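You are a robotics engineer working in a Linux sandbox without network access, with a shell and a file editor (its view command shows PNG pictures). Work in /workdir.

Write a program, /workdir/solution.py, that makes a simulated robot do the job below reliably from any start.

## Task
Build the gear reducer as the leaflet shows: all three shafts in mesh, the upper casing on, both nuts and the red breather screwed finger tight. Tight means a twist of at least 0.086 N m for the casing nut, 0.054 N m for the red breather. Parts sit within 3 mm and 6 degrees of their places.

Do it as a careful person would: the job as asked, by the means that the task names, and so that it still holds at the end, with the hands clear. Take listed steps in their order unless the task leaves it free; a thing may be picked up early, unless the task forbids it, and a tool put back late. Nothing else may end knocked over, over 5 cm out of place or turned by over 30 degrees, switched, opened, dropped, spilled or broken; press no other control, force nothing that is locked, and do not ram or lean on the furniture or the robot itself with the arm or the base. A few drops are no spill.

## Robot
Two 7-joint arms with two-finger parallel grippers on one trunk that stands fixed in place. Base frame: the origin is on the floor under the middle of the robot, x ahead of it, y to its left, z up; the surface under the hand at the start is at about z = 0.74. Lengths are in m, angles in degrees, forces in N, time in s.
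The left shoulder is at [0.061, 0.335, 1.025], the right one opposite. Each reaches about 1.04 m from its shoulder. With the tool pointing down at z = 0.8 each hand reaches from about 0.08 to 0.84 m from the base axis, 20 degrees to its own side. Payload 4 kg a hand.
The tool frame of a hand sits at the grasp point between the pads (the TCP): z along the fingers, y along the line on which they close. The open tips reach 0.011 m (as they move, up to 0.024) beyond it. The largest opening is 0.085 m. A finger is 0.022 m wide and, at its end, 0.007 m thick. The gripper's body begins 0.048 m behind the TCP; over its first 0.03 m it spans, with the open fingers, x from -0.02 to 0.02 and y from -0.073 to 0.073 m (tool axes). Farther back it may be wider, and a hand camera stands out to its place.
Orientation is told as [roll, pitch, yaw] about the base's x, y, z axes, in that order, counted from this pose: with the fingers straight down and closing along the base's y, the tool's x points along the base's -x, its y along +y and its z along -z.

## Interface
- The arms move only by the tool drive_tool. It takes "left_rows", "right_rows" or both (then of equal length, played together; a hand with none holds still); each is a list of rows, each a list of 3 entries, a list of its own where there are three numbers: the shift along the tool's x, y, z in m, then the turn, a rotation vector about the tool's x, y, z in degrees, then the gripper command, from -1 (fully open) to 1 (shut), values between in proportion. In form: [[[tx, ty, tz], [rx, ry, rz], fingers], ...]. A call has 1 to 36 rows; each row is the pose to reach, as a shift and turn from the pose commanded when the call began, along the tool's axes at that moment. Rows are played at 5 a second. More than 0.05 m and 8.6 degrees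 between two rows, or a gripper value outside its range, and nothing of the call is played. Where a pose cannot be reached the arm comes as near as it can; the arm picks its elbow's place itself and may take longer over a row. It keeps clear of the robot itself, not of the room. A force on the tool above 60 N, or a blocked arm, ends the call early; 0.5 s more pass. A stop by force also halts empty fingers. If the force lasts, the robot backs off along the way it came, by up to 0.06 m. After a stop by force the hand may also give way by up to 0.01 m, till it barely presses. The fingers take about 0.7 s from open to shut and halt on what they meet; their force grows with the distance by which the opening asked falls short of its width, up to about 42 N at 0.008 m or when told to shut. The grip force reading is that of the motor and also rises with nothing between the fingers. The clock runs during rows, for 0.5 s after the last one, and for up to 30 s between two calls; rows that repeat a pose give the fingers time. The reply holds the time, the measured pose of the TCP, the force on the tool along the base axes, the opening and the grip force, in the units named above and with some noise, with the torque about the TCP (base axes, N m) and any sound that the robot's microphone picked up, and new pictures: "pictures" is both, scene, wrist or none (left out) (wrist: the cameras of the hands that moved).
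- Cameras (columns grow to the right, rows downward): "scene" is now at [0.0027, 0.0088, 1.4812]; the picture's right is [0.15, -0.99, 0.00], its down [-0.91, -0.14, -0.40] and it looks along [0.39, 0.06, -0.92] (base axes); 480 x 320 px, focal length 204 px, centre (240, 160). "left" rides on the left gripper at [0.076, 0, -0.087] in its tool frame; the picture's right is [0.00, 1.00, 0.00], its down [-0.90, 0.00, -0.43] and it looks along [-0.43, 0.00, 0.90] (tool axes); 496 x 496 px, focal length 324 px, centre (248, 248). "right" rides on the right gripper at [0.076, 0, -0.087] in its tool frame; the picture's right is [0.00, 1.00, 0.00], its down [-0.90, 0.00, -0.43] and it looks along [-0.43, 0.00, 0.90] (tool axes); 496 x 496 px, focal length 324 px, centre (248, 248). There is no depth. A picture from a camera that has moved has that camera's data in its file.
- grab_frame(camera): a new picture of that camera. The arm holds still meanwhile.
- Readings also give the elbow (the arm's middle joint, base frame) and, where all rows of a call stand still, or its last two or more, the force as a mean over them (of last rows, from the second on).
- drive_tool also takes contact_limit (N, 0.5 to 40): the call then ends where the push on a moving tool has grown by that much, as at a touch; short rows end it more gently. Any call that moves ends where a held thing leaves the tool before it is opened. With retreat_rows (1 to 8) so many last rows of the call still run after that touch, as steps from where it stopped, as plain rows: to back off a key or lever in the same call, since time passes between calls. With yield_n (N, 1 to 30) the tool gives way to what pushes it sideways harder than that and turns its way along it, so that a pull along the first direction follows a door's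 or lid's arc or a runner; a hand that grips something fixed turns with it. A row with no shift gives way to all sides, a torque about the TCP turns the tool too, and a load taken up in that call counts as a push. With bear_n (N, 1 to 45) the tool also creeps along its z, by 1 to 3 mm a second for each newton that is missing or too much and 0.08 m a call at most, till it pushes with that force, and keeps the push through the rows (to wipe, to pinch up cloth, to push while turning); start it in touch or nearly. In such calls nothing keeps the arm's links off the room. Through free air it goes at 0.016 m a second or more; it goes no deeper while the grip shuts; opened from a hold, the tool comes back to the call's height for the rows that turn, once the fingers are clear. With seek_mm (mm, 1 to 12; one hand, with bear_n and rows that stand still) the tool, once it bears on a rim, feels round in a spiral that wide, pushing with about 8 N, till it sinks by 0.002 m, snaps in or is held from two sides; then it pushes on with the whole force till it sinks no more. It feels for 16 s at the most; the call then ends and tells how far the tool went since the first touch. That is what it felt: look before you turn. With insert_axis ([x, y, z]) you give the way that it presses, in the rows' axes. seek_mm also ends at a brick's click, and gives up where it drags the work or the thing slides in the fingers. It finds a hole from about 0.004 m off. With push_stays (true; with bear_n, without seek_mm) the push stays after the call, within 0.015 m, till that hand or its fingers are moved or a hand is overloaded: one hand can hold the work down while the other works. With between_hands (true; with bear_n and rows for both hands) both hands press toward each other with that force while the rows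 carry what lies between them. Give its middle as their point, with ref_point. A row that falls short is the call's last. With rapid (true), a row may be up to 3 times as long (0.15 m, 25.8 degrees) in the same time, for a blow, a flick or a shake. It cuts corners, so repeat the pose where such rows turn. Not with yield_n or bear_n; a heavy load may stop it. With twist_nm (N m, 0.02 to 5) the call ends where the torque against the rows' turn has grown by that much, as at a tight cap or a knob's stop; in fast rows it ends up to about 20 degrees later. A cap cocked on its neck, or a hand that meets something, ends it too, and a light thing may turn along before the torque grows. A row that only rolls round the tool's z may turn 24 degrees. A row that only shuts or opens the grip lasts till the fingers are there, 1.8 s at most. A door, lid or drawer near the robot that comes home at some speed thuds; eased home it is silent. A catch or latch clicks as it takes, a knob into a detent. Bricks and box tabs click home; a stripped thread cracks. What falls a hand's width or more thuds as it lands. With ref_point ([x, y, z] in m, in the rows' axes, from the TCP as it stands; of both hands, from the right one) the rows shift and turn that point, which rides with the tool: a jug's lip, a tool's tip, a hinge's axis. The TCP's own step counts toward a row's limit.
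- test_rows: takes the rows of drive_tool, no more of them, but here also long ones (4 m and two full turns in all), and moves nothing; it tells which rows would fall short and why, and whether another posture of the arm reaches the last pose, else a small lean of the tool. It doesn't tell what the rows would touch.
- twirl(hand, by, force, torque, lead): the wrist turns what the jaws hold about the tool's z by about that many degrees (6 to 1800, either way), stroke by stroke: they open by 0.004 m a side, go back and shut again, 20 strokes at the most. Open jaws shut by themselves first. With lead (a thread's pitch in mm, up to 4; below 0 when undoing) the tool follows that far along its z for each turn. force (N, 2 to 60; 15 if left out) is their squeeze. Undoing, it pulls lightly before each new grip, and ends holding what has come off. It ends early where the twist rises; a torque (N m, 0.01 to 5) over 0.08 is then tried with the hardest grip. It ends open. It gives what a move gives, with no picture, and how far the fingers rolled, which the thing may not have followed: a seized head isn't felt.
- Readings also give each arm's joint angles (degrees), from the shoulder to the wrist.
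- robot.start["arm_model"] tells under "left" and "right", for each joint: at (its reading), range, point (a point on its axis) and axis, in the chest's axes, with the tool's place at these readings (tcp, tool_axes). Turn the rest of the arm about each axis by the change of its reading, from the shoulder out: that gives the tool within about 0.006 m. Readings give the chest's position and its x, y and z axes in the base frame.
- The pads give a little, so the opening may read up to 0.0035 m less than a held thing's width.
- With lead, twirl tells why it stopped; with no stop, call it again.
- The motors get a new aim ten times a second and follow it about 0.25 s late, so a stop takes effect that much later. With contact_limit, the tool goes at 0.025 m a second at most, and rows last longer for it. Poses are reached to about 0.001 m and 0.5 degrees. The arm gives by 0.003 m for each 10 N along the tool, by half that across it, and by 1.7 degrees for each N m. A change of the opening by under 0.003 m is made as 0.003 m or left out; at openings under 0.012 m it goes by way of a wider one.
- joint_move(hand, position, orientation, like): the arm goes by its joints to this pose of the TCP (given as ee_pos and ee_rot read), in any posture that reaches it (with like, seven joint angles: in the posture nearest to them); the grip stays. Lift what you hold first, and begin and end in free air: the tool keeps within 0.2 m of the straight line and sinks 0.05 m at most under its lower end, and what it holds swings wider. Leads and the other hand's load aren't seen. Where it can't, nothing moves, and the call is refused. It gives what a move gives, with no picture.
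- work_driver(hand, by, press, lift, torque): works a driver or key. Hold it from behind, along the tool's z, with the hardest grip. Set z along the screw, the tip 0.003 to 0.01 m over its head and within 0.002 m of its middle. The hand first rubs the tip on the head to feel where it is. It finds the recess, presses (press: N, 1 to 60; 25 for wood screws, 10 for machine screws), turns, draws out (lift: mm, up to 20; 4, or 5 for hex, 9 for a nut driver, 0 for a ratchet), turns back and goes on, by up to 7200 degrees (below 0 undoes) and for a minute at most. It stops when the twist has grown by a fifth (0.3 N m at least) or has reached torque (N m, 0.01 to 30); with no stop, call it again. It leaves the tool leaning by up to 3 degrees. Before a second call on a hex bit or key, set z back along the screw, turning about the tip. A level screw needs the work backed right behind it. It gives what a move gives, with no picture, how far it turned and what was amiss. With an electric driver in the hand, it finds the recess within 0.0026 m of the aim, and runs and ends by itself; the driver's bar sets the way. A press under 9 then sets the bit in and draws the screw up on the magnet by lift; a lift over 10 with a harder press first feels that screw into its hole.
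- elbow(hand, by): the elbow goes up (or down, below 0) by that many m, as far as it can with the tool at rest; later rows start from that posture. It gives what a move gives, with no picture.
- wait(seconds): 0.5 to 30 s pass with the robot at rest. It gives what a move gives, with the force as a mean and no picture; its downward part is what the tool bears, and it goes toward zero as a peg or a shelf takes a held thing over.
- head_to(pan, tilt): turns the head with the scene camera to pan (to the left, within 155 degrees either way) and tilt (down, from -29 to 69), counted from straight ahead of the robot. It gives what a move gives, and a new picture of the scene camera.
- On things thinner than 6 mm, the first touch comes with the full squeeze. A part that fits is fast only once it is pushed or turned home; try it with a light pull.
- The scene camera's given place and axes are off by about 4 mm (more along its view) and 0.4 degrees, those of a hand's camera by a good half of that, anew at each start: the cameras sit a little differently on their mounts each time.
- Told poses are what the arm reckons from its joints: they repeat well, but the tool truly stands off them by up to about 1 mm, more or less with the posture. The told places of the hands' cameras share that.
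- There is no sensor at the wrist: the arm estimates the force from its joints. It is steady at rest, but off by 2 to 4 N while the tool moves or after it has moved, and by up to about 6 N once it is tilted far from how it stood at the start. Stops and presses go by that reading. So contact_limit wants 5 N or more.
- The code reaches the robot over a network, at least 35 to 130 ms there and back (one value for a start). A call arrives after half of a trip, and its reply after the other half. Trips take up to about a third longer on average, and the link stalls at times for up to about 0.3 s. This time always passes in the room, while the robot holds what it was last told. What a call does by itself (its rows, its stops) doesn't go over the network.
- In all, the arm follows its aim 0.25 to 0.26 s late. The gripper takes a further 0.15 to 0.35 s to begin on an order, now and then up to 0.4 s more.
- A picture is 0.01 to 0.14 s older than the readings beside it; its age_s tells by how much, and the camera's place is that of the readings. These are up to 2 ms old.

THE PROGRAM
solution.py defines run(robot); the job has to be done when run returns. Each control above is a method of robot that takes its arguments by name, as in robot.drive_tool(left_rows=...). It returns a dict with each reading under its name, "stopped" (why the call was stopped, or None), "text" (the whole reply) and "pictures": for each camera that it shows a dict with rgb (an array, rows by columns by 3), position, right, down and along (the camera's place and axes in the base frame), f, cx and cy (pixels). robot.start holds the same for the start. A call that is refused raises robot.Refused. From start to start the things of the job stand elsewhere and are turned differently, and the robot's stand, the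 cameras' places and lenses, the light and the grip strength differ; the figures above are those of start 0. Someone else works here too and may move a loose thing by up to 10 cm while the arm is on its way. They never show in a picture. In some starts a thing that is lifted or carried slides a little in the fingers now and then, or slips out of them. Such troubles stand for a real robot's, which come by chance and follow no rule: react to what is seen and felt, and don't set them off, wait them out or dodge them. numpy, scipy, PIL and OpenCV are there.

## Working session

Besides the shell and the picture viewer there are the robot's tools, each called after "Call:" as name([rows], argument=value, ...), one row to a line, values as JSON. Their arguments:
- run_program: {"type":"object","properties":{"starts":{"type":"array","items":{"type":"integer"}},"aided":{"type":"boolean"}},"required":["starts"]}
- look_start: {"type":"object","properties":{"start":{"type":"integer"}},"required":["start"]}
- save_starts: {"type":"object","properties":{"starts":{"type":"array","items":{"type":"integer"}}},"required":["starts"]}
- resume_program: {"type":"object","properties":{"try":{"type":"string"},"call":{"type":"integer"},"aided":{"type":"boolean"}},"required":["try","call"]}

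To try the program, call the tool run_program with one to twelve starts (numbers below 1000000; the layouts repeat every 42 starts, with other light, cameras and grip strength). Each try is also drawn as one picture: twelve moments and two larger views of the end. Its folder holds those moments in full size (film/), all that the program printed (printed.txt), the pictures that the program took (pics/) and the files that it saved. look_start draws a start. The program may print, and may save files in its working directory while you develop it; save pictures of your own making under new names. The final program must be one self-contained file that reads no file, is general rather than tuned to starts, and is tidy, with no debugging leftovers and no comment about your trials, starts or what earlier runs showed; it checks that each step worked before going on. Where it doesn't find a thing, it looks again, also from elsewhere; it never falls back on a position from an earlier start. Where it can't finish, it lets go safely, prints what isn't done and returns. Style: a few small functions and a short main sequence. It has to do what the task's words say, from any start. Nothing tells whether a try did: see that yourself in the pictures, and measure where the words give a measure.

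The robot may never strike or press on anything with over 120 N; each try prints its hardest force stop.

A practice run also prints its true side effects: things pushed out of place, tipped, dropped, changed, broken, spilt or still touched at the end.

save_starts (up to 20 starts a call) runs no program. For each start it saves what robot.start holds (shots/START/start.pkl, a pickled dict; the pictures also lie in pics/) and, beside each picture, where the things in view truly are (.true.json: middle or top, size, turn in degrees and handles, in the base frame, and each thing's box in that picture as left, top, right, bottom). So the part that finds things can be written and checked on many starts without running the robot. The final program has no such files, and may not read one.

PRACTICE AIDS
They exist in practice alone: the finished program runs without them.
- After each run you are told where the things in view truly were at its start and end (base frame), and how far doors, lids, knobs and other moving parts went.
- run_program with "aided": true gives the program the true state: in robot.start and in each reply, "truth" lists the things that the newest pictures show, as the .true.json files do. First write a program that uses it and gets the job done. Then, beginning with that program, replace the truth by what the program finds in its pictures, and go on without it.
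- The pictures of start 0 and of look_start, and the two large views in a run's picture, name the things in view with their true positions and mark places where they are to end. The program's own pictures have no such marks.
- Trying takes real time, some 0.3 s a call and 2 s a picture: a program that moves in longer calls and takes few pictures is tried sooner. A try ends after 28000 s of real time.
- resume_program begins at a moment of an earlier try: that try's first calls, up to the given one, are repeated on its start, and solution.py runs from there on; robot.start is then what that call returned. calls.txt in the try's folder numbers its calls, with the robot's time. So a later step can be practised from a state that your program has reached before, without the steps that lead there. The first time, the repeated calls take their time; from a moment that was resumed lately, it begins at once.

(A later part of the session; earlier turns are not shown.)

```bash
cd /workdir && ls && wc -l src/*.py dev/*.py && cat src/a_geom.py src/b_shape.py
```

```text
dev
pics
runs
shots
solution.py
src
start0
    93 src/a_geom.py
    93 src/b_shape.py
   106 src/c_parts.py
   175 src/d_sight.py
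   252 src/e_find.py
   147 src/f_arm.py
   163 src/g_plan.py
   475 src/h_steps.py
    50 dev/aided.py
    17 dev/b1.py
    16 dev/b2.py
    43 dev/ba.py
    66 dev/base.py
     3 dev/build.py
    12 dev/c1.py
    27 dev/cl.py
    16 dev/col.py
    87 dev/core.py
    15 dev/d1.py
    17 dev/d2.py
    20 dev/d3.py
    10 dev/det.py
    24 dev/drop.py
    58 dev/e1.py
   108 dev/e2.py
    60 dev/e3.py
    98 dev/e4.py
    43 dev/e5.py
    12 dev/e6.py
    34 dev/e7.py
    14 dev/ed.py
    16 dev/f1.py
    34 dev/f2.py
    36 dev/f3.py
    17 dev/f4.py
    22 dev/g1.py
    19 dev/g2.py
    15 dev/g3.py
    20 dev/gt.py
   103 dev/hooks.py
    24 dev/lib.py
    12 dev/main1.py
    17 dev/main2.py
    59 dev/models.py
    14 dev/mont.py
    14 dev/o1.py
    14 dev/o2.py
    38 dev/o3.py
    35 dev/o4.py
    21 dev/p1.py
    16 dev/pk.py
     8 dev/q1.py
    12 dev/r1.py
    20 dev/reg.py
     2 dev/rss.py
    17 dev/s.py
     8 dev/sc.py
    10 dev/sheet.py
     8 dev/t1.py
     7 dev/t2.py
     7 dev/t3.py
    16 dev/t4.py
     9 dev/t_ik.py
    10 dev/tab.py
    37 dev/tri.py
    15 dev/vm.py
    13 dev/w1.py
  3099 total
"""Builds the gear reducer: three shafts, the upper casing, two nuts and the breather."""
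import functools
import itertools
from dataclasses import dataclass

import cv2
import numpy as np
from scipy.linalg import block_diag
from scipy.ndimage import binary_fill_holes, maximum_filter1d
from scipy.spatial import ConvexHull
from scipy.spatial.transform import Rotation

MM = 0.001
DEG = np.pi / 180
BENCH = 0.74
X, Y, Z = np.eye(3)
DOWN = np.diag([-1.0, 1.0, -1.0])
norm = np.linalg.norm


# ---------------------------------------------------------------- poses

def unit(v):
    return np.asarray(v, float) / max(norm(v), 1e-12)


def rot(vector):
    return Rotation.from_rotvec(vector).as_matrix()


def rotvec(matrix):
    return Rotation.from_matrix(np.array(matrix)).as_rotvec()


def wrap(angle, period=2 * np.pi):
    return (angle + period / 2) % period - period / 2


def pose(p=(0, 0, 0), R=np.eye(3)):
    T = np.eye(4)
    T[:3, :3], T[:3, 3] = R, p
    return T


def inv(T):
    return pose(-T[:3, :3].T @ T[:3, 3], T[:3, :3].T)


def place(T, points):
    return np.asarray(points, float) @ T[:3, :3].T + T[:3, 3]


def shifted(T, by):
    return pose(T[:3, 3] + by, T[:3, :3])


def turned(T, by, about=None):
    """T turned by a rotation vector in the outer axes, about a point (its own origin if none)."""
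    about = T[:3, 3] if about is None else about
    return pose(about + rot(by) @ (T[:3, 3] - about), rot(by) @ T[:3, :3])


def swing(a, b):
    """The least rotation vector that takes direction a to direction b."""
    cross = np.cross(a, b)
    return unit(cross) * np.arctan2(norm(cross), np.dot(a, b))


def frame(y, z):
    """Axes with this y, and z as near to the given one as it can be."""
    x = unit(np.cross(y, z))
    return np.column_stack([x, unit(y), np.cross(x, unit(y))])


def nudged(T, step):
    return pose(T[:3, 3] + step[:3], rot(step[3:6]) @ T[:3, :3])


def difference(A, B):
    """The step, a shift and a rotation vector, that nudges B to A."""
    return np.r_[A[:3, 3] - B[:3, 3], rotvec(A[:3, :3] @ B[:3, :3].T)]


def levelled(T):
    """T with its z pointing straight up, or down if that is nearer."""
    return turned(T, swing(T[:3, 2], Z * np.sign(T[2, 2])))


def gap(A, B):
    """Distance and angle between two poses."""
    return norm(A[:3, 3] - B[:3, 3]), norm(rotvec(A[:3, :3].T @ B[:3, :3]))


# ---------------------------------------------------------------- shapes

def box(xs, ys, zs):
    return np.array(list(itertools.product(xs, ys, zs)), float)


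def ring(radius, z, x=0.0, y=0.0, sides=32, phase=0.0):
    a = np.arange(sides) * 2 * np.pi / sides + phase
    return np.column_stack([x + radius * np.cos(a), y + radius * np.sin(a), np.full(sides, z)])


def drum(radius, zs, x=0.0, y=0.0, sides=32):
    return np.vstack([ring(radius, z, x, y, sides) for z in zs])


def slab(outline, ys):
    """An outline in x and z, drawn out along y."""
    return np.array([(x, y, z) for x, z in outline for y in ys], float)


class Shape:
    """A thing made of convex solids, each a colour and its corners in mm, and of rims drawn on it.

    A rim is a ring of points on a face with the sign of that face's normal along z.
    """

    def __init__(self, solids, rims=(), step=1.5 * MM):
        self.colours = [colour for colour, _ in solids]
        self.corners = [np.asarray(points) * MM for _, points in solids]
        hulls = [ConvexHull(points) for points in self.corners]
        planes = [np.unique(hull.equations.round(7), axis=0) for hull in hulls]
        self.planes = np.vstack(planes)
        self.first = np.cumsum([0] + [len(p) for p in planes[:-1]])
        self.middles = np.array([points.mean(0) for points in self.corners])
        lines = [(*line, k) for k, hull in enumerate(hulls) for line in self._creases(hull)]
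        lines += [(a * MM, b * MM, side * Z, side * Z, -1)
                  for points, side in rims for a, b in zip(points, np.roll(points, 1, 0))]
        rows = []
        for a, b, n1, n2, k in lines:
            count = max(1, round(norm(b - a) / step))
            rows += [(*(a + (b - a) * (i + 0.5) / count), *unit(b - a), *n1, *n2, k) for i in range(count)]
        rows = np.array(rows)
        inside = self.depths(rows[:, :3]) < 0.05 * MM
        inside[np.arange(len(rows)), rows[:, 12].astype(int)] = False
        rows = rows[~inside.any(1) | (rows[:, 12] < 0)]
        self.points, self.tangents, self.n1, self.n2 = np.split(rows[:, :12], 4, axis=1)
        bend = np.sum(self.n1 * self.n2, 1)
        self.sharp = (bend < np.cos(25 * DEG)) | (rows[:, 12] < 0)
        self.radius, self.low, self.high = norm(self.points, axis=1).max(), self.points.min(0), self.points.max(0)

    @staticmethod
    def _creases(hull):
        for i, neighbours in enumerate(hull.neighbors):
            for k, j in enumerate(neighbours):
                n1, n2 = hull.equations[i, :3], hull.equations[j, :3]
                if j > i and n1 @ n2 < 0.99999:
                    yield *hull.points[np.delete(hull.simplices[i], k)], n1, n2

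    def depths(self, points):
        """How far each point is outside each solid (below 0: inside)."""
        return np.maximum.reduceat(points @ self.planes[:, :3].T + self.planes[:, 3], self.first, axis=1)

    def distances(self, points, reach):
        """How far each point is outside the shape (below 0: inside); points beyond this reach count as that far."""
        result = np.full(len(points), reach)
        near = np.all((points > self.low - reach) & (points < self.high + reach), axis=1)
        if near.any():
            result[near] = np.minimum(self.depths(points[near]).min(1), reach)
        return result

    def near_line(self, eye, points):
        """Whether a line from the eye to any of the points passes through the sphere round this shape."""
        rays = points - eye
        t = np.clip(-rays @ eye / np.sum(rays ** 2, 1), 0, 1)
        return norm(eye + rays * t[:, None], axis=1).min() < self.radius

    def hides(self, eye, points, grown):
        """Which points this shape, grown by that much, hides from the eye."""
        a = (self.planes[:, :3] @ eye + self.planes[:, 3] - grown).astype(np.float32)
        b = (points @ self.planes[:, :3].T + self.planes[:, 3] - grown).astype(np.float32)
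        t = a / np.where(a == b, 1e-12, a - b)
        enter = np.where(a > 0, np.where(b > 0, 2, t), 0)
        leave = np.where((a <= 0) & (b > 0), t, 1)
        return (np.maximum.reduceat(enter, self.first, 1) < np.minimum.reduceat(leave, self.first, 1)).any(1)

    def edges(self, eye):
        """Indices of the edge points that show from the eye."""
        front1 = np.sum((eye - self.points) * self.n1, 1) > 0
        front2 = np.sum((eye - self.points) * self.n2, 1) > 0
        index = np.flatnonzero((front1 != front2) | (self.sharp & front1))
        return index[~self.hides(eye, self.points[index], -0.15 * MM)]
```

```bash
cd /workdir && cat src/c_parts.py src/d_sight.py
```

```text
# ---------------------------------------------------------------- the parts (mm)

STUDS = (100, -100)
SEATS = (37, -8, -53)
SPLIT, STUD_TOP, BOSS, VENT_X, VENT_Z = 54, 31, 22, 14, 47.8
BOTH = (-1, 1)


def lower_casing():
    """Origin in the split plane, midway between the studs; x towards the output end."""
    solids = [("steel", box((-134, 134), (-59.8, 59.8), (-53, -43.4))),
              ("green", box((-96, 91.3), (-44, 44), (-52.9, -38.4)))]
    solids += [("green", box(xs, (-19.2, 19.2), (-38.4, 0))) for xs in ((-82, -76.4), (73, 79))]
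    seats = sorted(SEATS)
    walls = [-82, *[x + s * 13.5 for x in seats for s in BOTH], 79]
    lips = [-72, *[x + s * 8 for x in seats for s in BOTH], 56]
    for s in BOTH:
        solids += [("green", box((s * 114.9, -82 if s < 0 else 79), (-14.8, 14.8), (-10.6, 0))),
                   ("steel", drum(4.6, (0, STUD_TOP), s * STUDS[0])),
                   ("green", box((-82, 79), (s * 19.2, s * 28.3), (-38.4, -12)))]
        solids += [("steel", drum(4.2, (-38.4, -35), x, s * 38, 12)) for x in (-85, 82.2)]
        solids += [("steel", drum(radius, zs, x, s * 48.1, sides)) for x in (-123.2, 123.2)
                   for radius, zs, sides in ((8.1, (-43.4, -42.5), 16), (7, (-42.5, -37), 6))]
        for i in range(0, 8, 2):
            a, b = walls[i:i + 2]
            outline = [(a, 0), (b, 0), (min(b + 9, 79), -12), (max(a - 9, -82), -12)]
            solids += [("green", slab(outline, (s * 19.2, s * 28.3))),
                       ("green", box(lips[i:i + 2], (s * 29.8, s * 32.3), (-7, 0.4)))]
    return Shape(solids, step=3 * MM)


def upper_casing():
    """Origin and axes as those of the lower casing, once it is on."""
    hood = [(x + r * np.cos(a), r * np.sin(a) + 1.1 * (0 < a < 3))
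            for x, r in ((-55, 24.5), (-8.9, 38.75), (37.7, 38.75)) for a in np.linspace(0, np.pi, 17)]
    sides = [(-71.4, 0), (-71.4, 13.4), (-66.4, 18.4), (50.2, 18.4), (55.2, 13.4), (55.2, 0)]
    solids = [slab(hood, (-23.75, 23.75)), slab(sides, (-33, 33)), drum(10.4, (30, VENT_Z), VENT_X),
              np.vstack([drum(13.9, (0, 7.5), x) for x in STUDS]), *[drum(11.8, (7.5, BOSS), x) for x in STUDS]]
    holes = [ring(5.7, BOSS, x) for x in STUDS] + [ring(5.7, VENT_Z, VENT_X)]
    return Shape([("green", s) for s in solids], [(hole, 1) for hole in holes], step=2 * MM)


def gear(colour, teeth, side, phase=0.0):
    zs, pitch = (2.1 * side, 15.9 * side), 1.25 * teeth
    flank = ((pitch - 3.6, 2.2 if teeth > 12 else 1.8), (pitch - 0.4, 1.9), (pitch + 2.25, 0.65))
    tooth = np.array([(x, s * y, z) for x, y in flank for s in BOTH for z in zs])
    turns = np.arange(teeth) * 2 * np.pi / teeth + phase
    return [(colour, drum(pitch - 3.15, zs, sides=24))] + [(colour, tooth @ rot(Z * a).T) for a in turns]


def shaft(gears, end=None):
    """Origin midway between the bearings, z along the axis, the long end towards -z."""
    solids = [drum(12.85, (s * 20.4, s * 27.7)) for s in BOTH] + [drum(7, (-20.4, 20.4), sides=24)]
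    solids += [drum(4.8, (-27.7, -end), sides=24)] if end else []
    seals = [(ring(r, s * 27.7), s) for s in BOTH for r in (7, 10.5)]
    return Shape([("steel", s) for s in solids] + gears, seals)


def breather():
    """Origin under the hexagon, z towards the cap."""
    return Shape([("red", drum(4.45, (-7, 0))), ("red", drum(10.9, (0, 8.8), sides=6)),
                  ("steel", drum(6, (8.8, 11.85))),
                  ("red", np.vstack([drum(9.85, (11.85, 16)), ring(6.65, 18.85)]))], step=MM)


def nut():
    """Origin in the middle; made of wedges round the bore."""
    def wedge(middle):
        return [(r * np.cos(a), r * np.sin(a), z) for a in (middle + np.array([-7.5, 0, 7.5])) * DEG
                for r in (5.6, 8.1 / np.cos(wrap(a - 30 * DEG, 60 * DEG))) for z in (-4.8, 4.8)]

    return Shape([("steel", wedge(middle)) for middle in range(0, 360, 15)], step=MM)


def tip_reach(width):
    """How far the finger tips reach beyond the TCP at an opening, both in m."""
    return np.sqrt(0.0575 ** 2 - (width / 2 - 0.0055) ** 2) - 0.033


@functools.cache
def hand_shape(width, wrist=False):
    """The gripper at an opening in whole mm, with or without the wrist and its camera, in the tool's axes."""
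    y, t = width / 2, tip_reach(width * MM) / MM
    solids = [box((-20, 20), (-38, 38), (-78, -48)), drum(44, (-150, -78), sides=12)]
    if wrist:
        solids += [drum(48, (-350, -150), sides=12), box((40, 80), (-45, 45), (-160, -120)),
                   slab(((40, -120), (40, -100), (88, -80), (95, -120)), (-22, 22))]
    for s in BOTH:
        pad = [(k * x, z) for k in BOTH for x, z in ((11, t - 37.5), (11, t - 3), (8, t))]
        solids += [slab(pad, (s * y, s * (y + 7.5))),
                   box((-7.5, 7.5), (s * (y + 7.5), s * (y + 14)), (t - 40, t - 5))]
        for half, ends in ((19.5, ((y + 7.5, t - 44), (12.7, -77))), (13.5, ((y + 25, t - 51), (y + 7.5, t - 44))),
                           (13.5, ((y + 25, t - 51), (62, -85), (31, -85)))):
            solids += [np.vstack([drum(7, (-half, half), s * a, b, sides=8)[:, [2, 0, 1]] for a, b in ends])]
    return Shape([("black", s) for s in solids], step=4 * MM)


LOWER, UPPER, BREATHER, NUT = lower_casing(), upper_casing(), breather(), nut()
OUTPUT, PINION = shaft(gear("gold", 24, 1), 58), shaft(gear("steel", 12, 1), 55.8)
COUNTER = shaft(gear("steel", 24, 1) + gear("steel", 12, -1, -7.5 * DEG))
BLOCK = Shape([("white", box((-25, 25), (-22, 22), (-11.5, 0)))], [(ring(5.6, 0), 1)])
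REST = Shape([("wood", box((-105, 105), (-34, 34), (0, 4)))]
             + [("wood", box((-105, 105), (s * 19.5, s * 28.5), (4, 36))) for s in BOTH], step=3 * MM)
LEAFLET = Shape([("white", np.vstack([box((-210, 210), (-96.5, 96.5), (0,)), box((-210, 210), (0,), (265,))]))],
                step=6 * MM)

# ---------------------------------------------------------------- fitting shapes to pictures

FREE, LEVEL = (20, 20, 20, 30, 30, 30), (20, 20, 20, 0.05, 0.05, 30)


def ramp(x, nought, one):
    return np.clip((x - nought) / (one - nought), 0, 1)


def camera_pose(picture):
    u, _, vt = np.linalg.svd(np.column_stack([picture["right"], picture["down"], picture["along"]]))
    return pose(picture["position"], u @ vt)


class View:
    """A picture with the pose of its camera, and the things (shape, pose) known to be in the way."""

    def __init__(self, picture, told, mount=np.eye(4), blockers=()):
        self.told, self.mount, self.blockers = told, mount, list(blockers)
        self.rgb, self.f = picture["rgb"], picture["f"]
        self.centre = np.array([picture["cx"], picture["cy"]]) - 0.5
        self.size = np.array(self.rgb.shape[1::-1])

    @property
    def T(self):
        return self.told @ self.mount

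    @property
    def eye(self):
        return self.T[:3, 3]

    def pixels(self, points):
        q = place(inv(self.T), points)
        return q[..., :2] / np.maximum(q[..., 2:], MM) * self.f + self.centre

    def on_plane(self, pixels, z):
        rays = np.insert((np.asarray(pixels) - self.centre) / self.f, 2, 1, axis=-1) @ self.T[:3, :3].T
        return self.eye + rays * (z - self.eye[2]) / np.minimum(rays[..., 2:], -0.01)

    def shows(self, points, others=()):
        """Which points lie in the picture with nothing in front of them."""
        uv = self.pixels(points)
        free = np.all((uv > 3) & (uv < self.size - 4), axis=1)
        for shape, T in [*self.blockers, *others]:
            if free.any() and shape.near_line(place(inv(T), self.eye), place(inv(T), points[free])):
                free[free] = ~shape.hides(place(inv(T), self.eye), place(inv(T), points[free]), 0.2 * MM)
        return free

    def covered(self, bodies, colours=None, grown=3):
        """The mask of the pixels that these (shape, pose) cover, or their solids of some colours."""
        mask = np.zeros(self.rgb.shape[:2], np.uint8)
        for shape, T in bodies:
            for colour, corners in zip(shape.colours, shape.corners):
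                points = place(T, corners)
                points = points[(points - self.eye) @ self.T[:3, 2] > 0.01]
                if len(points) > 2 and (colours is None or colour in colours):
                    cv2.fillConvexPoly(mask, cv2.convexHull(self.pixels(points).round().astype(np.int32)), 1)
        return cv2.dilate(mask, np.ones((2 * grown + 1,) * 2, np.uint8)) > 0

    def within(self, zone):
        """The mask of the pixels that look at a zone of the bench, given by two corners."""
        spots = self.on_plane(np.dstack(np.meshgrid(*map(np.arange, self.size))), BENCH)[..., :2]
        return np.all((spots > zone[0]) & (spots < zone[1]), axis=2)

    def colours(self):
        """For each colour, how much each pixel has it (0 to 1), judged against the bench."""
        logs = np.log(cv2.GaussianBlur(self.rgb.astype(np.float32), (0, 0), 1.0) + 8)
        bench = self.within([(0.25, -0.58), (0.69, 0.58)]) & ~self.covered(self.blockers)
        r, g, b = cv2.split(logs - np.median(logs[bench] if bench.any() else logs.reshape(-1, 3), axis=0))
        green, warm, light = g - (r + b) / 2, ramp(r - b, 0.3, 0.5), (r + g + b) / 3
        grey = ramp(green, -0.02, -0.055) * (1 - warm)
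        glint = ramp(abs(light - cv2.medianBlur(light, 5)) + abs(light - cv2.blur(light, (9, 9))), 0.1, 0.25)
        bright = np.maximum(ramp(light, -0.4, -0.1) * ramp(r - b, -0.02, 0.05), ramp(light, 0.15, 0.3))
        shares = {"green": ramp(green, 0.05, 0.12) * ramp(r - b, 0.3, 0.1), "gold": warm * ramp(green, 0.06, 0.13),
                  "wood": warm * ramp(abs(green), 0.16, 0.08), "red": warm * ramp(green, -0.15, -0.3),
                  "white": grey * bright, "steel": np.maximum(grey, glint * (1 - warm) * ramp(green, 0.08, 0.03))}
        return {colour: share.astype(np.float16) for colour, share in shares.items()}

    def slopes(self):
        """How brightness and hue change along the columns and the rows, in 32nds; raised where it is dark."""
        r, g, b = cv2.split(cv2.GaussianBlur(self.rgb.astype(np.float32), (0, 0), 0.7))
        channels = np.dstack([(r + g + b) / 3, 2 * g - r - b, r - b])
        gain = np.clip(200 / (cv2.GaussianBlur(channels[..., 0], (0, 0), 6) + 30), 1, 3)
        return [(cv2.Scharr(channels, -1, i, 1 - i) * gain[..., None]).astype(np.int16) for i in (1, 0)]

    def edges_of(self, shape, T, others=()):
        index = shape.edges(place(inv(T), self.eye))
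        return index[self.shows(place(T, shape.points[index]), others)]

    def match(self, points, tangents, sigma):
        """For each edge point: the nearest edge's offset, its weight, and how the point's shift changes it."""
        uv = self.pixels(points)
        along = self.pixels(points + tangents * 0.1 * MM) - uv
        n = along[:, ::-1] * (1, -1) / np.maximum(norm(along, axis=1, keepdims=True), 1e-9)
        steps = np.arange(-np.ceil(2.5 * sigma) - 1, np.ceil(2.5 * sigma) + 2)
        grid = (uv[:, None] + steps[:, None] * n[:, None]).astype(np.float32)
        gx, gy = [cv2.remap(g, grid, None, cv2.INTER_LINEAR) / 32 for g in self.slopes]
        across = norm(gx * n[:, 0, None, None] + gy * n[:, 1, None, None], axis=2)
        parallel = (across ** 2 / (np.sum(gx ** 2 + gy ** 2, 2) + 1e-6))[:, 1:-1]
        low, mid, high = across[:, :-2], across[:, 1:-1], across[:, 2:]
        offset = steps[1:-1] + np.clip(0.5 * (low - high) / np.minimum(low - 2 * mid + high, -1e-6), -0.5, 0.5)
        weight = (mid >= low) * (mid > high) * mid ** 2 / (mid ** 2 + 36) * parallel ** 3
        weight = weight * np.exp(-0.5 * (offset / sigma) ** 2)
        best = np.arange(len(uv)), weight.argmax(1)
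        q = place(inv(self.T), points)
        rate = np.column_stack([n, -np.sum(n * q[:, :2], 1) / q[:, 2]]) * self.f / q[:, 2:] @ self.T[:3, :3].T
        return offset[best], weight[best], rate

    def edge_support(self, shape, T, others):
        """How well the picture has the shape's edges, in the direction in which it has them least (0 to 1)."""
        index = self.edges_of(shape, T, others)
        if len(index) <= 10:
            return 0
        _, weight, rate = self.match(place(T, shape.points[index]), shape.tangents[index] @ T[:3, :3].T, 1.2)
        shares = (rate @ self.T[:3, :3] @ ring(1, 0, sides=8).T) ** 4
        return np.min(weight @ shares / shares.sum(0))

    def colour_support(self, shape, T):
        """How well the picture has each of the shape's colours where only that one would show (0 to 1)."""
        masks = {colour: self.covered([(shape, T)], {colour}, 0) for colour in set(shape.colours)}
        masks = {colour: mask & (sum(masks.values()) == 1) for colour, mask in masks.items()}
        return np.mean([self.colours[colour][mask].mean() for colour, mask in masks.items() if mask.sum() > 30] or 0)


def stiffness(slack, axes=np.eye(3)):
    """The pull that keeps a pose within this slack (three mm, three degrees) along these axes."""
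    both = np.kron(np.eye(2), axes)
    return both @ np.diag((np.array(slack) * np.repeat((MM, DEG), 3)) ** -2.0) @ both.T


def refine(shape, T, views, slack=FREE, sigmas=(4, 3, 2, 1.5, 1, 1), others=(), axes=np.eye(3)):
    """The pose near T at which the shape's edges lie on those of the pictures, and how well in each (0 to 1)."""
    start, seen_at, pull = T, None, stiffness(slack, axes)
    for sigma in sigmas:
        if seen_at is None or np.any(np.array(gap(T, seen_at)) > (1.5 * MM, 2 * DEG)):
            seen_at, indices = T, [view.edges_of(shape, T, others) for view in views]
        H, b = pull.copy(), -pull @ difference(T, start)
        scores = np.zeros(len(views))
        for k, (view, index) in enumerate(zip(views, indices)):
            if len(index) > 10:
                points = place(T, shape.points[index])
                offset, weight, rate = view.match(points, shape.tangents[index] @ T[:3, :3].T, sigma)
                J = np.hstack([rate, np.cross(points - T[:3, 3], rate)])
                H += (J.T * weight) @ J / sigma ** 2
                b += (J.T * weight) @ offset / sigma ** 2
                scores[k] = weight.mean()
        T = nudged(T, np.linalg.solve(H, b))
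    return T, scores


def fit_mounts(groups, T):
    """From each camera's views of the lower casing: the score, the casing's pose, and each camera's true seat."""
    seats, T = np.zeros((len(groups), 6)), levelled(pose((*T[:2, 3], BENCH + SPLIT * MM), T[:3, :3]))
    for sigma in (6, 6, 5, 4, 4, 3, 3, 2, 2, 1.5, 1, 1, 1):
        H = block_diag(stiffness((100, 100, 0.001, 0.001, 0.001, 30)), *[stiffness((5, 5, 5, 1, 1, 1))] * len(seats))
        b, weights = np.zeros(len(H)), []
        for k, view in [(k, view) for k, views in enumerate(groups) for view in views]:
            view.mount = nudged(np.eye(4), seats[k])
            index = view.edges_of(LOWER, T)
            if len(index) < 30:
                continue
            points, R = place(T, LOWER.points[index]), view.T[:3, :3]
            offset, weight, rate = view.match(points, LOWER.tangents[index] @ T[:3, :3].T, sigma)
            J = np.zeros((len(index), len(H)))
            J[:, :6] = np.hstack([rate, np.cross(points - T[:3, 3], rate)])
            J[:, 6 * k + 6:6 * k + 12] = -np.hstack([rate @ R, np.cross(points - view.eye, rate) @ R])
            H += (J.T * weight) @ J / sigma ** 2
            b += (J.T * weight) @ offset / sigma ** 2
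            weights.extend(weight)
        step = np.linalg.solve(H, b).reshape(-1, 6)
        T, seats = nudged(T, step[0]), seats + step[1:]
    return np.mean(weights or 0), T, [nudged(np.eye(4), seat) for seat in seats]
```

```bash
cd /workdir && cat src/e_find.py
```

```text
# ---------------------------------------------------------------- finding things

SEEN, LIKE = 0.3, 0.2
REACH = np.array([(0.12, -0.7), (0.92, 0.7)])


@dataclass(eq=False)
class Part:
    """A thing on the bench. rests: the ways it may lie, each the tilt of its z (degrees) and its lift (mm)."""
    name: str
    shape: Shape
    period: float = 0.0
    rests: tuple = ((0, 0),)
    T: np.ndarray = None
    handled: bool = False
    fitted: bool = False


def ranked(results):
    return sorted(results, key=lambda result: -result[0])


def over_bench(shape, T):
    return place(T, shape.points)[:, 2].min() - BENCH


def clearance(body, obstacles, floor=BENCH):
    """How far a (shape, pose) keeps from the obstacles and from the floor, up to 25 mm."""
    shape, T = body
    points = place(T, shape.points)
    least = points[:, 2].min() - floor
    for other, U in obstacles:
        least = min(least, other.distances(place(inv(U), points), 0.025).min(),
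                    shape.distances(place(inv(T) @ U, other.points), 0.025).min())
    return least


def lying(shape, tilt, lift=0):
    """The pose of a shape that lies on the bench with its z tilted towards x."""
    R = rot(Y * tilt * DEG)
    return pose(Z * (BENCH + lift * MM - (shape.points @ R[2]).min()), R)


def two_planes(shown, could):
    return (np.dstack([shown * could, could]) * 255).astype(np.uint8)


def evidence(view, colour, known, zone):
    """A picture of two planes: where the colour shows, and where it could."""
    shown = view.colours[colour]
    alike = view.covered(known, {colour, "white", "steel"})
    could = ~view.covered(view.blockers, grown=6) & (~view.covered(known) | ((shown > 0.5) & ~alike))
    return two_planes(shown, could & view.within(zone))


def level_grid(zone, cell):
    return np.dstack(np.meshgrid(*[np.arange(low, high, cell) for low, high in zone.T]))


def from_above(views, pictures, grid, z, doubt=0.05):
    """For each point of a level grid, the mean of the pictures that could show it."""
    corners = np.array([(0, 0), (100, 0), (0, 100), (100, 100)], np.float32)
    total = 0
    for view, picture in zip(views, pictures):
        pixels = view.centre + corners - 50
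        cells = (view.on_plane(pixels, z)[:, :2] - grid[0, 0]) / (grid[1, 1] - grid[0, 0])
        warp = cv2.getPerspectiveTransform(pixels.astype(np.float32), cells.astype(np.float32))
        total += cv2.warpPerspective(picture, warp, grid.shape[1::-1]) / np.float32(255)
    return total[..., 0] / (total[..., 1] + doubt)


def bare_bench(views):
    """A level grid, and the mask of its points that are bare bench."""
    grid = level_grid(REACH, 0.01)
    pictures = [two_planes(1 - np.max(list(view.colours.values()), axis=0), ~view.covered(view.blockers, grown=6))
                for view in views]
    labels = cv2.connectedComponents((from_above(views, pictures, grid, BENCH) > 0.74).astype(np.uint8), connectivity=4)[1]
    return grid, labels == np.bincount(labels[labels > 0], minlength=1).argmax()


def stencils(shape, T, heights, cell):
    """For each colour and height a filter: plus within the shape, minus in a band round its outline."""
    steps = np.arange(-int(shape.radius / cell) - 4, int(shape.radius / cell) + 5) * cell
    points = np.stack(np.meshgrid(heights, steps, steps, indexing="ij")[::-1], axis=-1)
    depths = np.array([shape.depths(place(inv(T), row)) for row in points.reshape(-1, len(steps), 3)])
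    inside = depths.min(2).reshape(points.shape[:3]) < cell / 4
    colours = np.array(shape.colours)[depths.argmin(2)].reshape(inside.shape)
    away = cv2.distanceTransform((~binary_fill_holes(inside.any(0))).astype(np.uint8), cv2.DIST_L2, 3)
    band = (away > 1) & (away < 4)
    shares = {colour: (inside & (colours == colour)) / inside.sum() for colour in set(shape.colours)}
    return {(colour, z): (plus - band / band.sum() * plus.sum()).astype(np.float32)
            for colour, layers in shares.items() for z, plus in zip(heights, layers) if plus.any()}


def guesses(part, views, known):
    """(promise, pose) for the ways of resting on the bench in which the part's shape best fills its colours."""
    shape, found = part.shape, []
    cell = np.clip(shape.radius / 16, 1.5 * MM, 8 * MM)
    grid, bare = bare_bench(views)
    zone = np.percentile(grid[bare], (1, 99), axis=0)
    grid = level_grid(zone, cell)
    pictures = {colour: [evidence(view, colour, known, zone) for view in views] for colour in set(shape.colours)}
    for tilt, lift in part.rests:
        rest = lying(shape, tilt, lift)
        zs = place(rest, shape.points)[:, 2]
        heights = zs.min() + min(np.ptp(zs), 0.08) * np.array([0.1, 0.3, 0.5, 0.7, 0.9])
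        layers = {(colour, z): from_above(views, pictures[colour], grid, z) ** 3
                  for colour in pictures for z in heights}
        turns = np.arange(0, 360, 10 if shape.radius > 0.1 else 15) if tilt % 180 or not part.period else [0]
        for T in [turned(rest, Z * turn * DEG) for turn in turns]:
            fill = sum(cv2.filter2D(layers[key], -1, stencil, borderType=cv2.BORDER_CONSTANT)
                       for key, stencil in stencils(shape, T, heights, cell).items())
            peaks = (fill > 0.12) & (fill == cv2.dilate(fill, np.ones((9, 9))))
            found += [(value, shifted(T, (*spot, 0))) for value, spot in zip(fill[peaks], grid[peaks])]
    places = []
    for fill, T in ranked(found)[:1000]:
        here = next((here for here in places if gap(T, here[0][1])[0] < shape.radius), None)
        if here is None:
            places.append([(fill, T)])
        elif len(here) < 6 and all(gap(T, U)[1] > 25 * DEG for _, U in here):
            here.append((fill, T))
    return [(fill ** 1.5, T) for here in places[:5] for fill, T in here if fill > 0.5 * places[0][0][0]]


def strange_edges(view, known):
    """For eight level directions, a picture of two planes: edges that run that way, and where none is expected."""
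    expected = np.zeros(view.rgb.shape[:2], np.uint8)
    for shape, T in known:
        others = [thing for thing in known if thing[1] is not T]
        columns, rows = view.pixels(place(T, shape.points[view.edges_of(shape, T, others)])).round().astype(int).T
        expected[rows, columns] = 1
    could = ~view.covered(view.blockers, grown=6)
    strange = cv2.dilate(expected, np.ones((5, 5))) == 0
    gx, gy = [g / np.float32(32) for g in view.slopes]
    for turn in np.arange(8) * np.pi / 8:
        along = unit((rot(Z * turn) @ X @ view.T[:3, :2]).astype(np.float32))
        across = np.sum((gx * along[1] - gy * along[0]) ** 2, 2)
        clear = across / (across + 36) * (across / (np.sum(gx ** 2 + gy ** 2, 2) + 1e-6)) ** 3
        yield two_planes(cv2.dilate(clear * (0.3 + 0.7 * strange), np.ones((5, 5))), could)


def tumbled_guesses(part, views, known, middle):
    """The poses, any way up, at which the part's edges best meet strange edges in the space round the casing."""
    shape = part.shape
    cell, reach = np.clip(shape.radius / 22, 2 * MM, 5 * MM), np.array([0.06, 0.134]) + 1.6 * shape.radius
    grid, heights = level_grid(middle[:2] + np.outer(BOTH, reach), cell), np.arange(BENCH, BENCH + 0.14, cell)
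    views = sorted(views, key=lambda view: norm(view.eye - middle))[:8]
    pictures = zip(*[strange_edges(view, known) for view in views])
    space = np.array([[from_above(views, planes, grid, z, 1) for z in heights] for planes in pictures])
    for k, z in enumerate(heights):
        points = np.insert(grid, 2, z, axis=2).reshape(-1, 3)
        for other, T in known:
            space[:, k, other.distances(place(inv(T), points), cell).reshape(grid.shape[:2]) < -cell / 2] = -0.5
    corner, found = np.r_[grid[0, 0], BENCH], []
    rolls = [0] if part.period else (0, 20, -20, 45, -45, 90, -90, 180)
    for tilt, roll in itertools.product(range(0, 181, 12) if part.period else (0, 12, -12, 24, -24), rolls):
        R = rot(Y * tilt * DEG) @ rot(X * roll * DEG)
        index = shape.edges(R.T @ Z)
        index = index[abs(shape.tangents[index] @ R[2]) < 0.7]
        index = index[::len(index) // 60 + 1]
        for R in [rot(Z * turn * DEG) @ R for turn in range(0, 360, 10 if shape.radius > 0.02 else 20)]:
            points, tangents = shape.points[index] @ R.T, shape.tangents[index] @ R.T
            low = np.r_[points.min(0)[:2], (shape.points @ R[2]).min()]
            cells = ((points - low) / cell).round().astype(int)
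            ways = (np.arctan2(tangents[:, 1], tangents[:, 0]) / (np.pi / 8)).round().astype(int) % 8
            nx, ny, nz = space.shape[:0:-1] - cells.max(0)
            if nz > 0:
                total = np.zeros((nz, ny, nx), np.float32)
                for way, (i, j, k) in zip(ways, cells):
                    total += space[way, k:k + nz, j:j + ny, i:i + nx]
                best = np.unravel_index(total.argmax(), total.shape)
                found.append((total[best] / len(index), pose(corner + np.multiply(best[::-1], cell) - low, R)))
    chosen = []
    for _, T in ranked(found):
        if len(chosen) < 20 and not any(gap(T, U)[0] < 3 * cell and gap(T, U)[1] < 25 * DEG for U in chosen):
            chosen.append(T)
    return [(1, T) for T in chosen]


def lock_on(part, T, views, slack=FREE, **options):
    """refine, tried from several turns of the part about its axis."""
    spins = np.arange(0, part.period, 5 * DEG if part.period < 1 else 20 * DEG) if part.period else [0]
    tries = [refine(part.shape, T @ pose(R=rot(Z * spin)), views, slack, **options) for spin in spins]
    return max(tries, key=lambda result: result[1].mean())


def clearest(views, shape, T, known):
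    """The three views, at most, that show the shape best."""
    points = place(T, shape.points[::max(1, len(shape.points) // 60)])
    shares = np.array([view.shows(points, known).mean() for view in views])
    order = np.argsort([norm(view.eye - T[:3, 3]) for view in views] / np.maximum(shares, 0.01) ** 2)
    return [views[k] for k in order[:3] if shares[k] > max(0.6 * shares.max(), 0.25)]


def likeness(shape, T, views, known):
    """How well the shape at this pose accounts for the edges and the colours that the views show (0 to 1)."""
    near = clearest(views, shape, T, known)
    solid = [(other, U) for other, U in known if other is not REST and shape is not UPPER]
    if not near or clearance((shape, T), solid) < -4 * MM:
        return 0
    total = sum(view.edge_support(shape, T, known) * view.colour_support(shape, T) ** 0.5 for view in near)
    return total / max(len(near), 1.6)


def best_of(part, guessed, views, known, slack=FREE):
    """Of these (promise, pose), fitted to the views, the pose that is the most like the part, after that likeness."""
    tries, results = [], [(0, 0, None)]
    for promise, T in guessed:
        near = clearest(views, part.shape, T, known)
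        if near:
            T = refine(part.shape, T, near, slack, (8, 6, 4, 3, 2), known)[0]
            tries.append((promise * likeness(part.shape, T, views, known), promise, T, near))
    for _, promise, T, near in ranked(tries)[:4]:
        T = lock_on(part, T, near, slack, others=known)[0]
        score = likeness(part.shape, T, views, known)
        results.append((promise * score * (score > LIKE), score, T))
    return ranked(results)[0][1:]


def find(part, views, known, casing=None):
    """The pose of a part that lies somewhere on the bench, or anyhow round the casing if that is given; or None."""
    slack = LEVEL if len(part.rests) == 1 else (20, 20, 6, 30, 30, 30)
    results = [best_of(part, guesses(part, views, known), views, known, slack)]
    if casing is not None:
        results.append(best_of(part, tumbled_guesses(part, views, known, casing[:3, 3]), views, known))
    note('likeness', part.name, [round(float(r[0]), 2) for r in results])
    return ranked(results)[0][1]


def bare_spots(views):
    """Points of the bench with nothing near them."""
    grid, bare = bare_bench(views)
    roomy = cv2.blur(bare.astype(np.float32), (11, 11), borderType=cv2.BORDER_CONSTANT) > 0.9
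    return np.insert(grid[::3, ::3][roomy[::3, ::3]], 2, BENCH, axis=1)


def find_leaflet(view):
    """The pose of the leaflet's stand whose outline holds the most white, or None."""
    worth = view.colours["white"] - 0.3

    def value(x, y, yaw):
        T = pose((x, y, BENCH), rot(Z * yaw * DEG))
        return worth[view.covered([(LEAFLET, T)], grown=0)].sum(), T

    best, steps = (0.85, 0, 90), np.array([0.04, 0.08, 8])
    for reach in (6, 2, 2, 2):
        best = max((best + steps * k for k in itertools.product(range(-reach, reach + 1), repeat=3)),
                   key=lambda spot: value(*spot)[0])
        steps /= 2.5
    total, T = value(*best)
    return T if total > 300 else None
```

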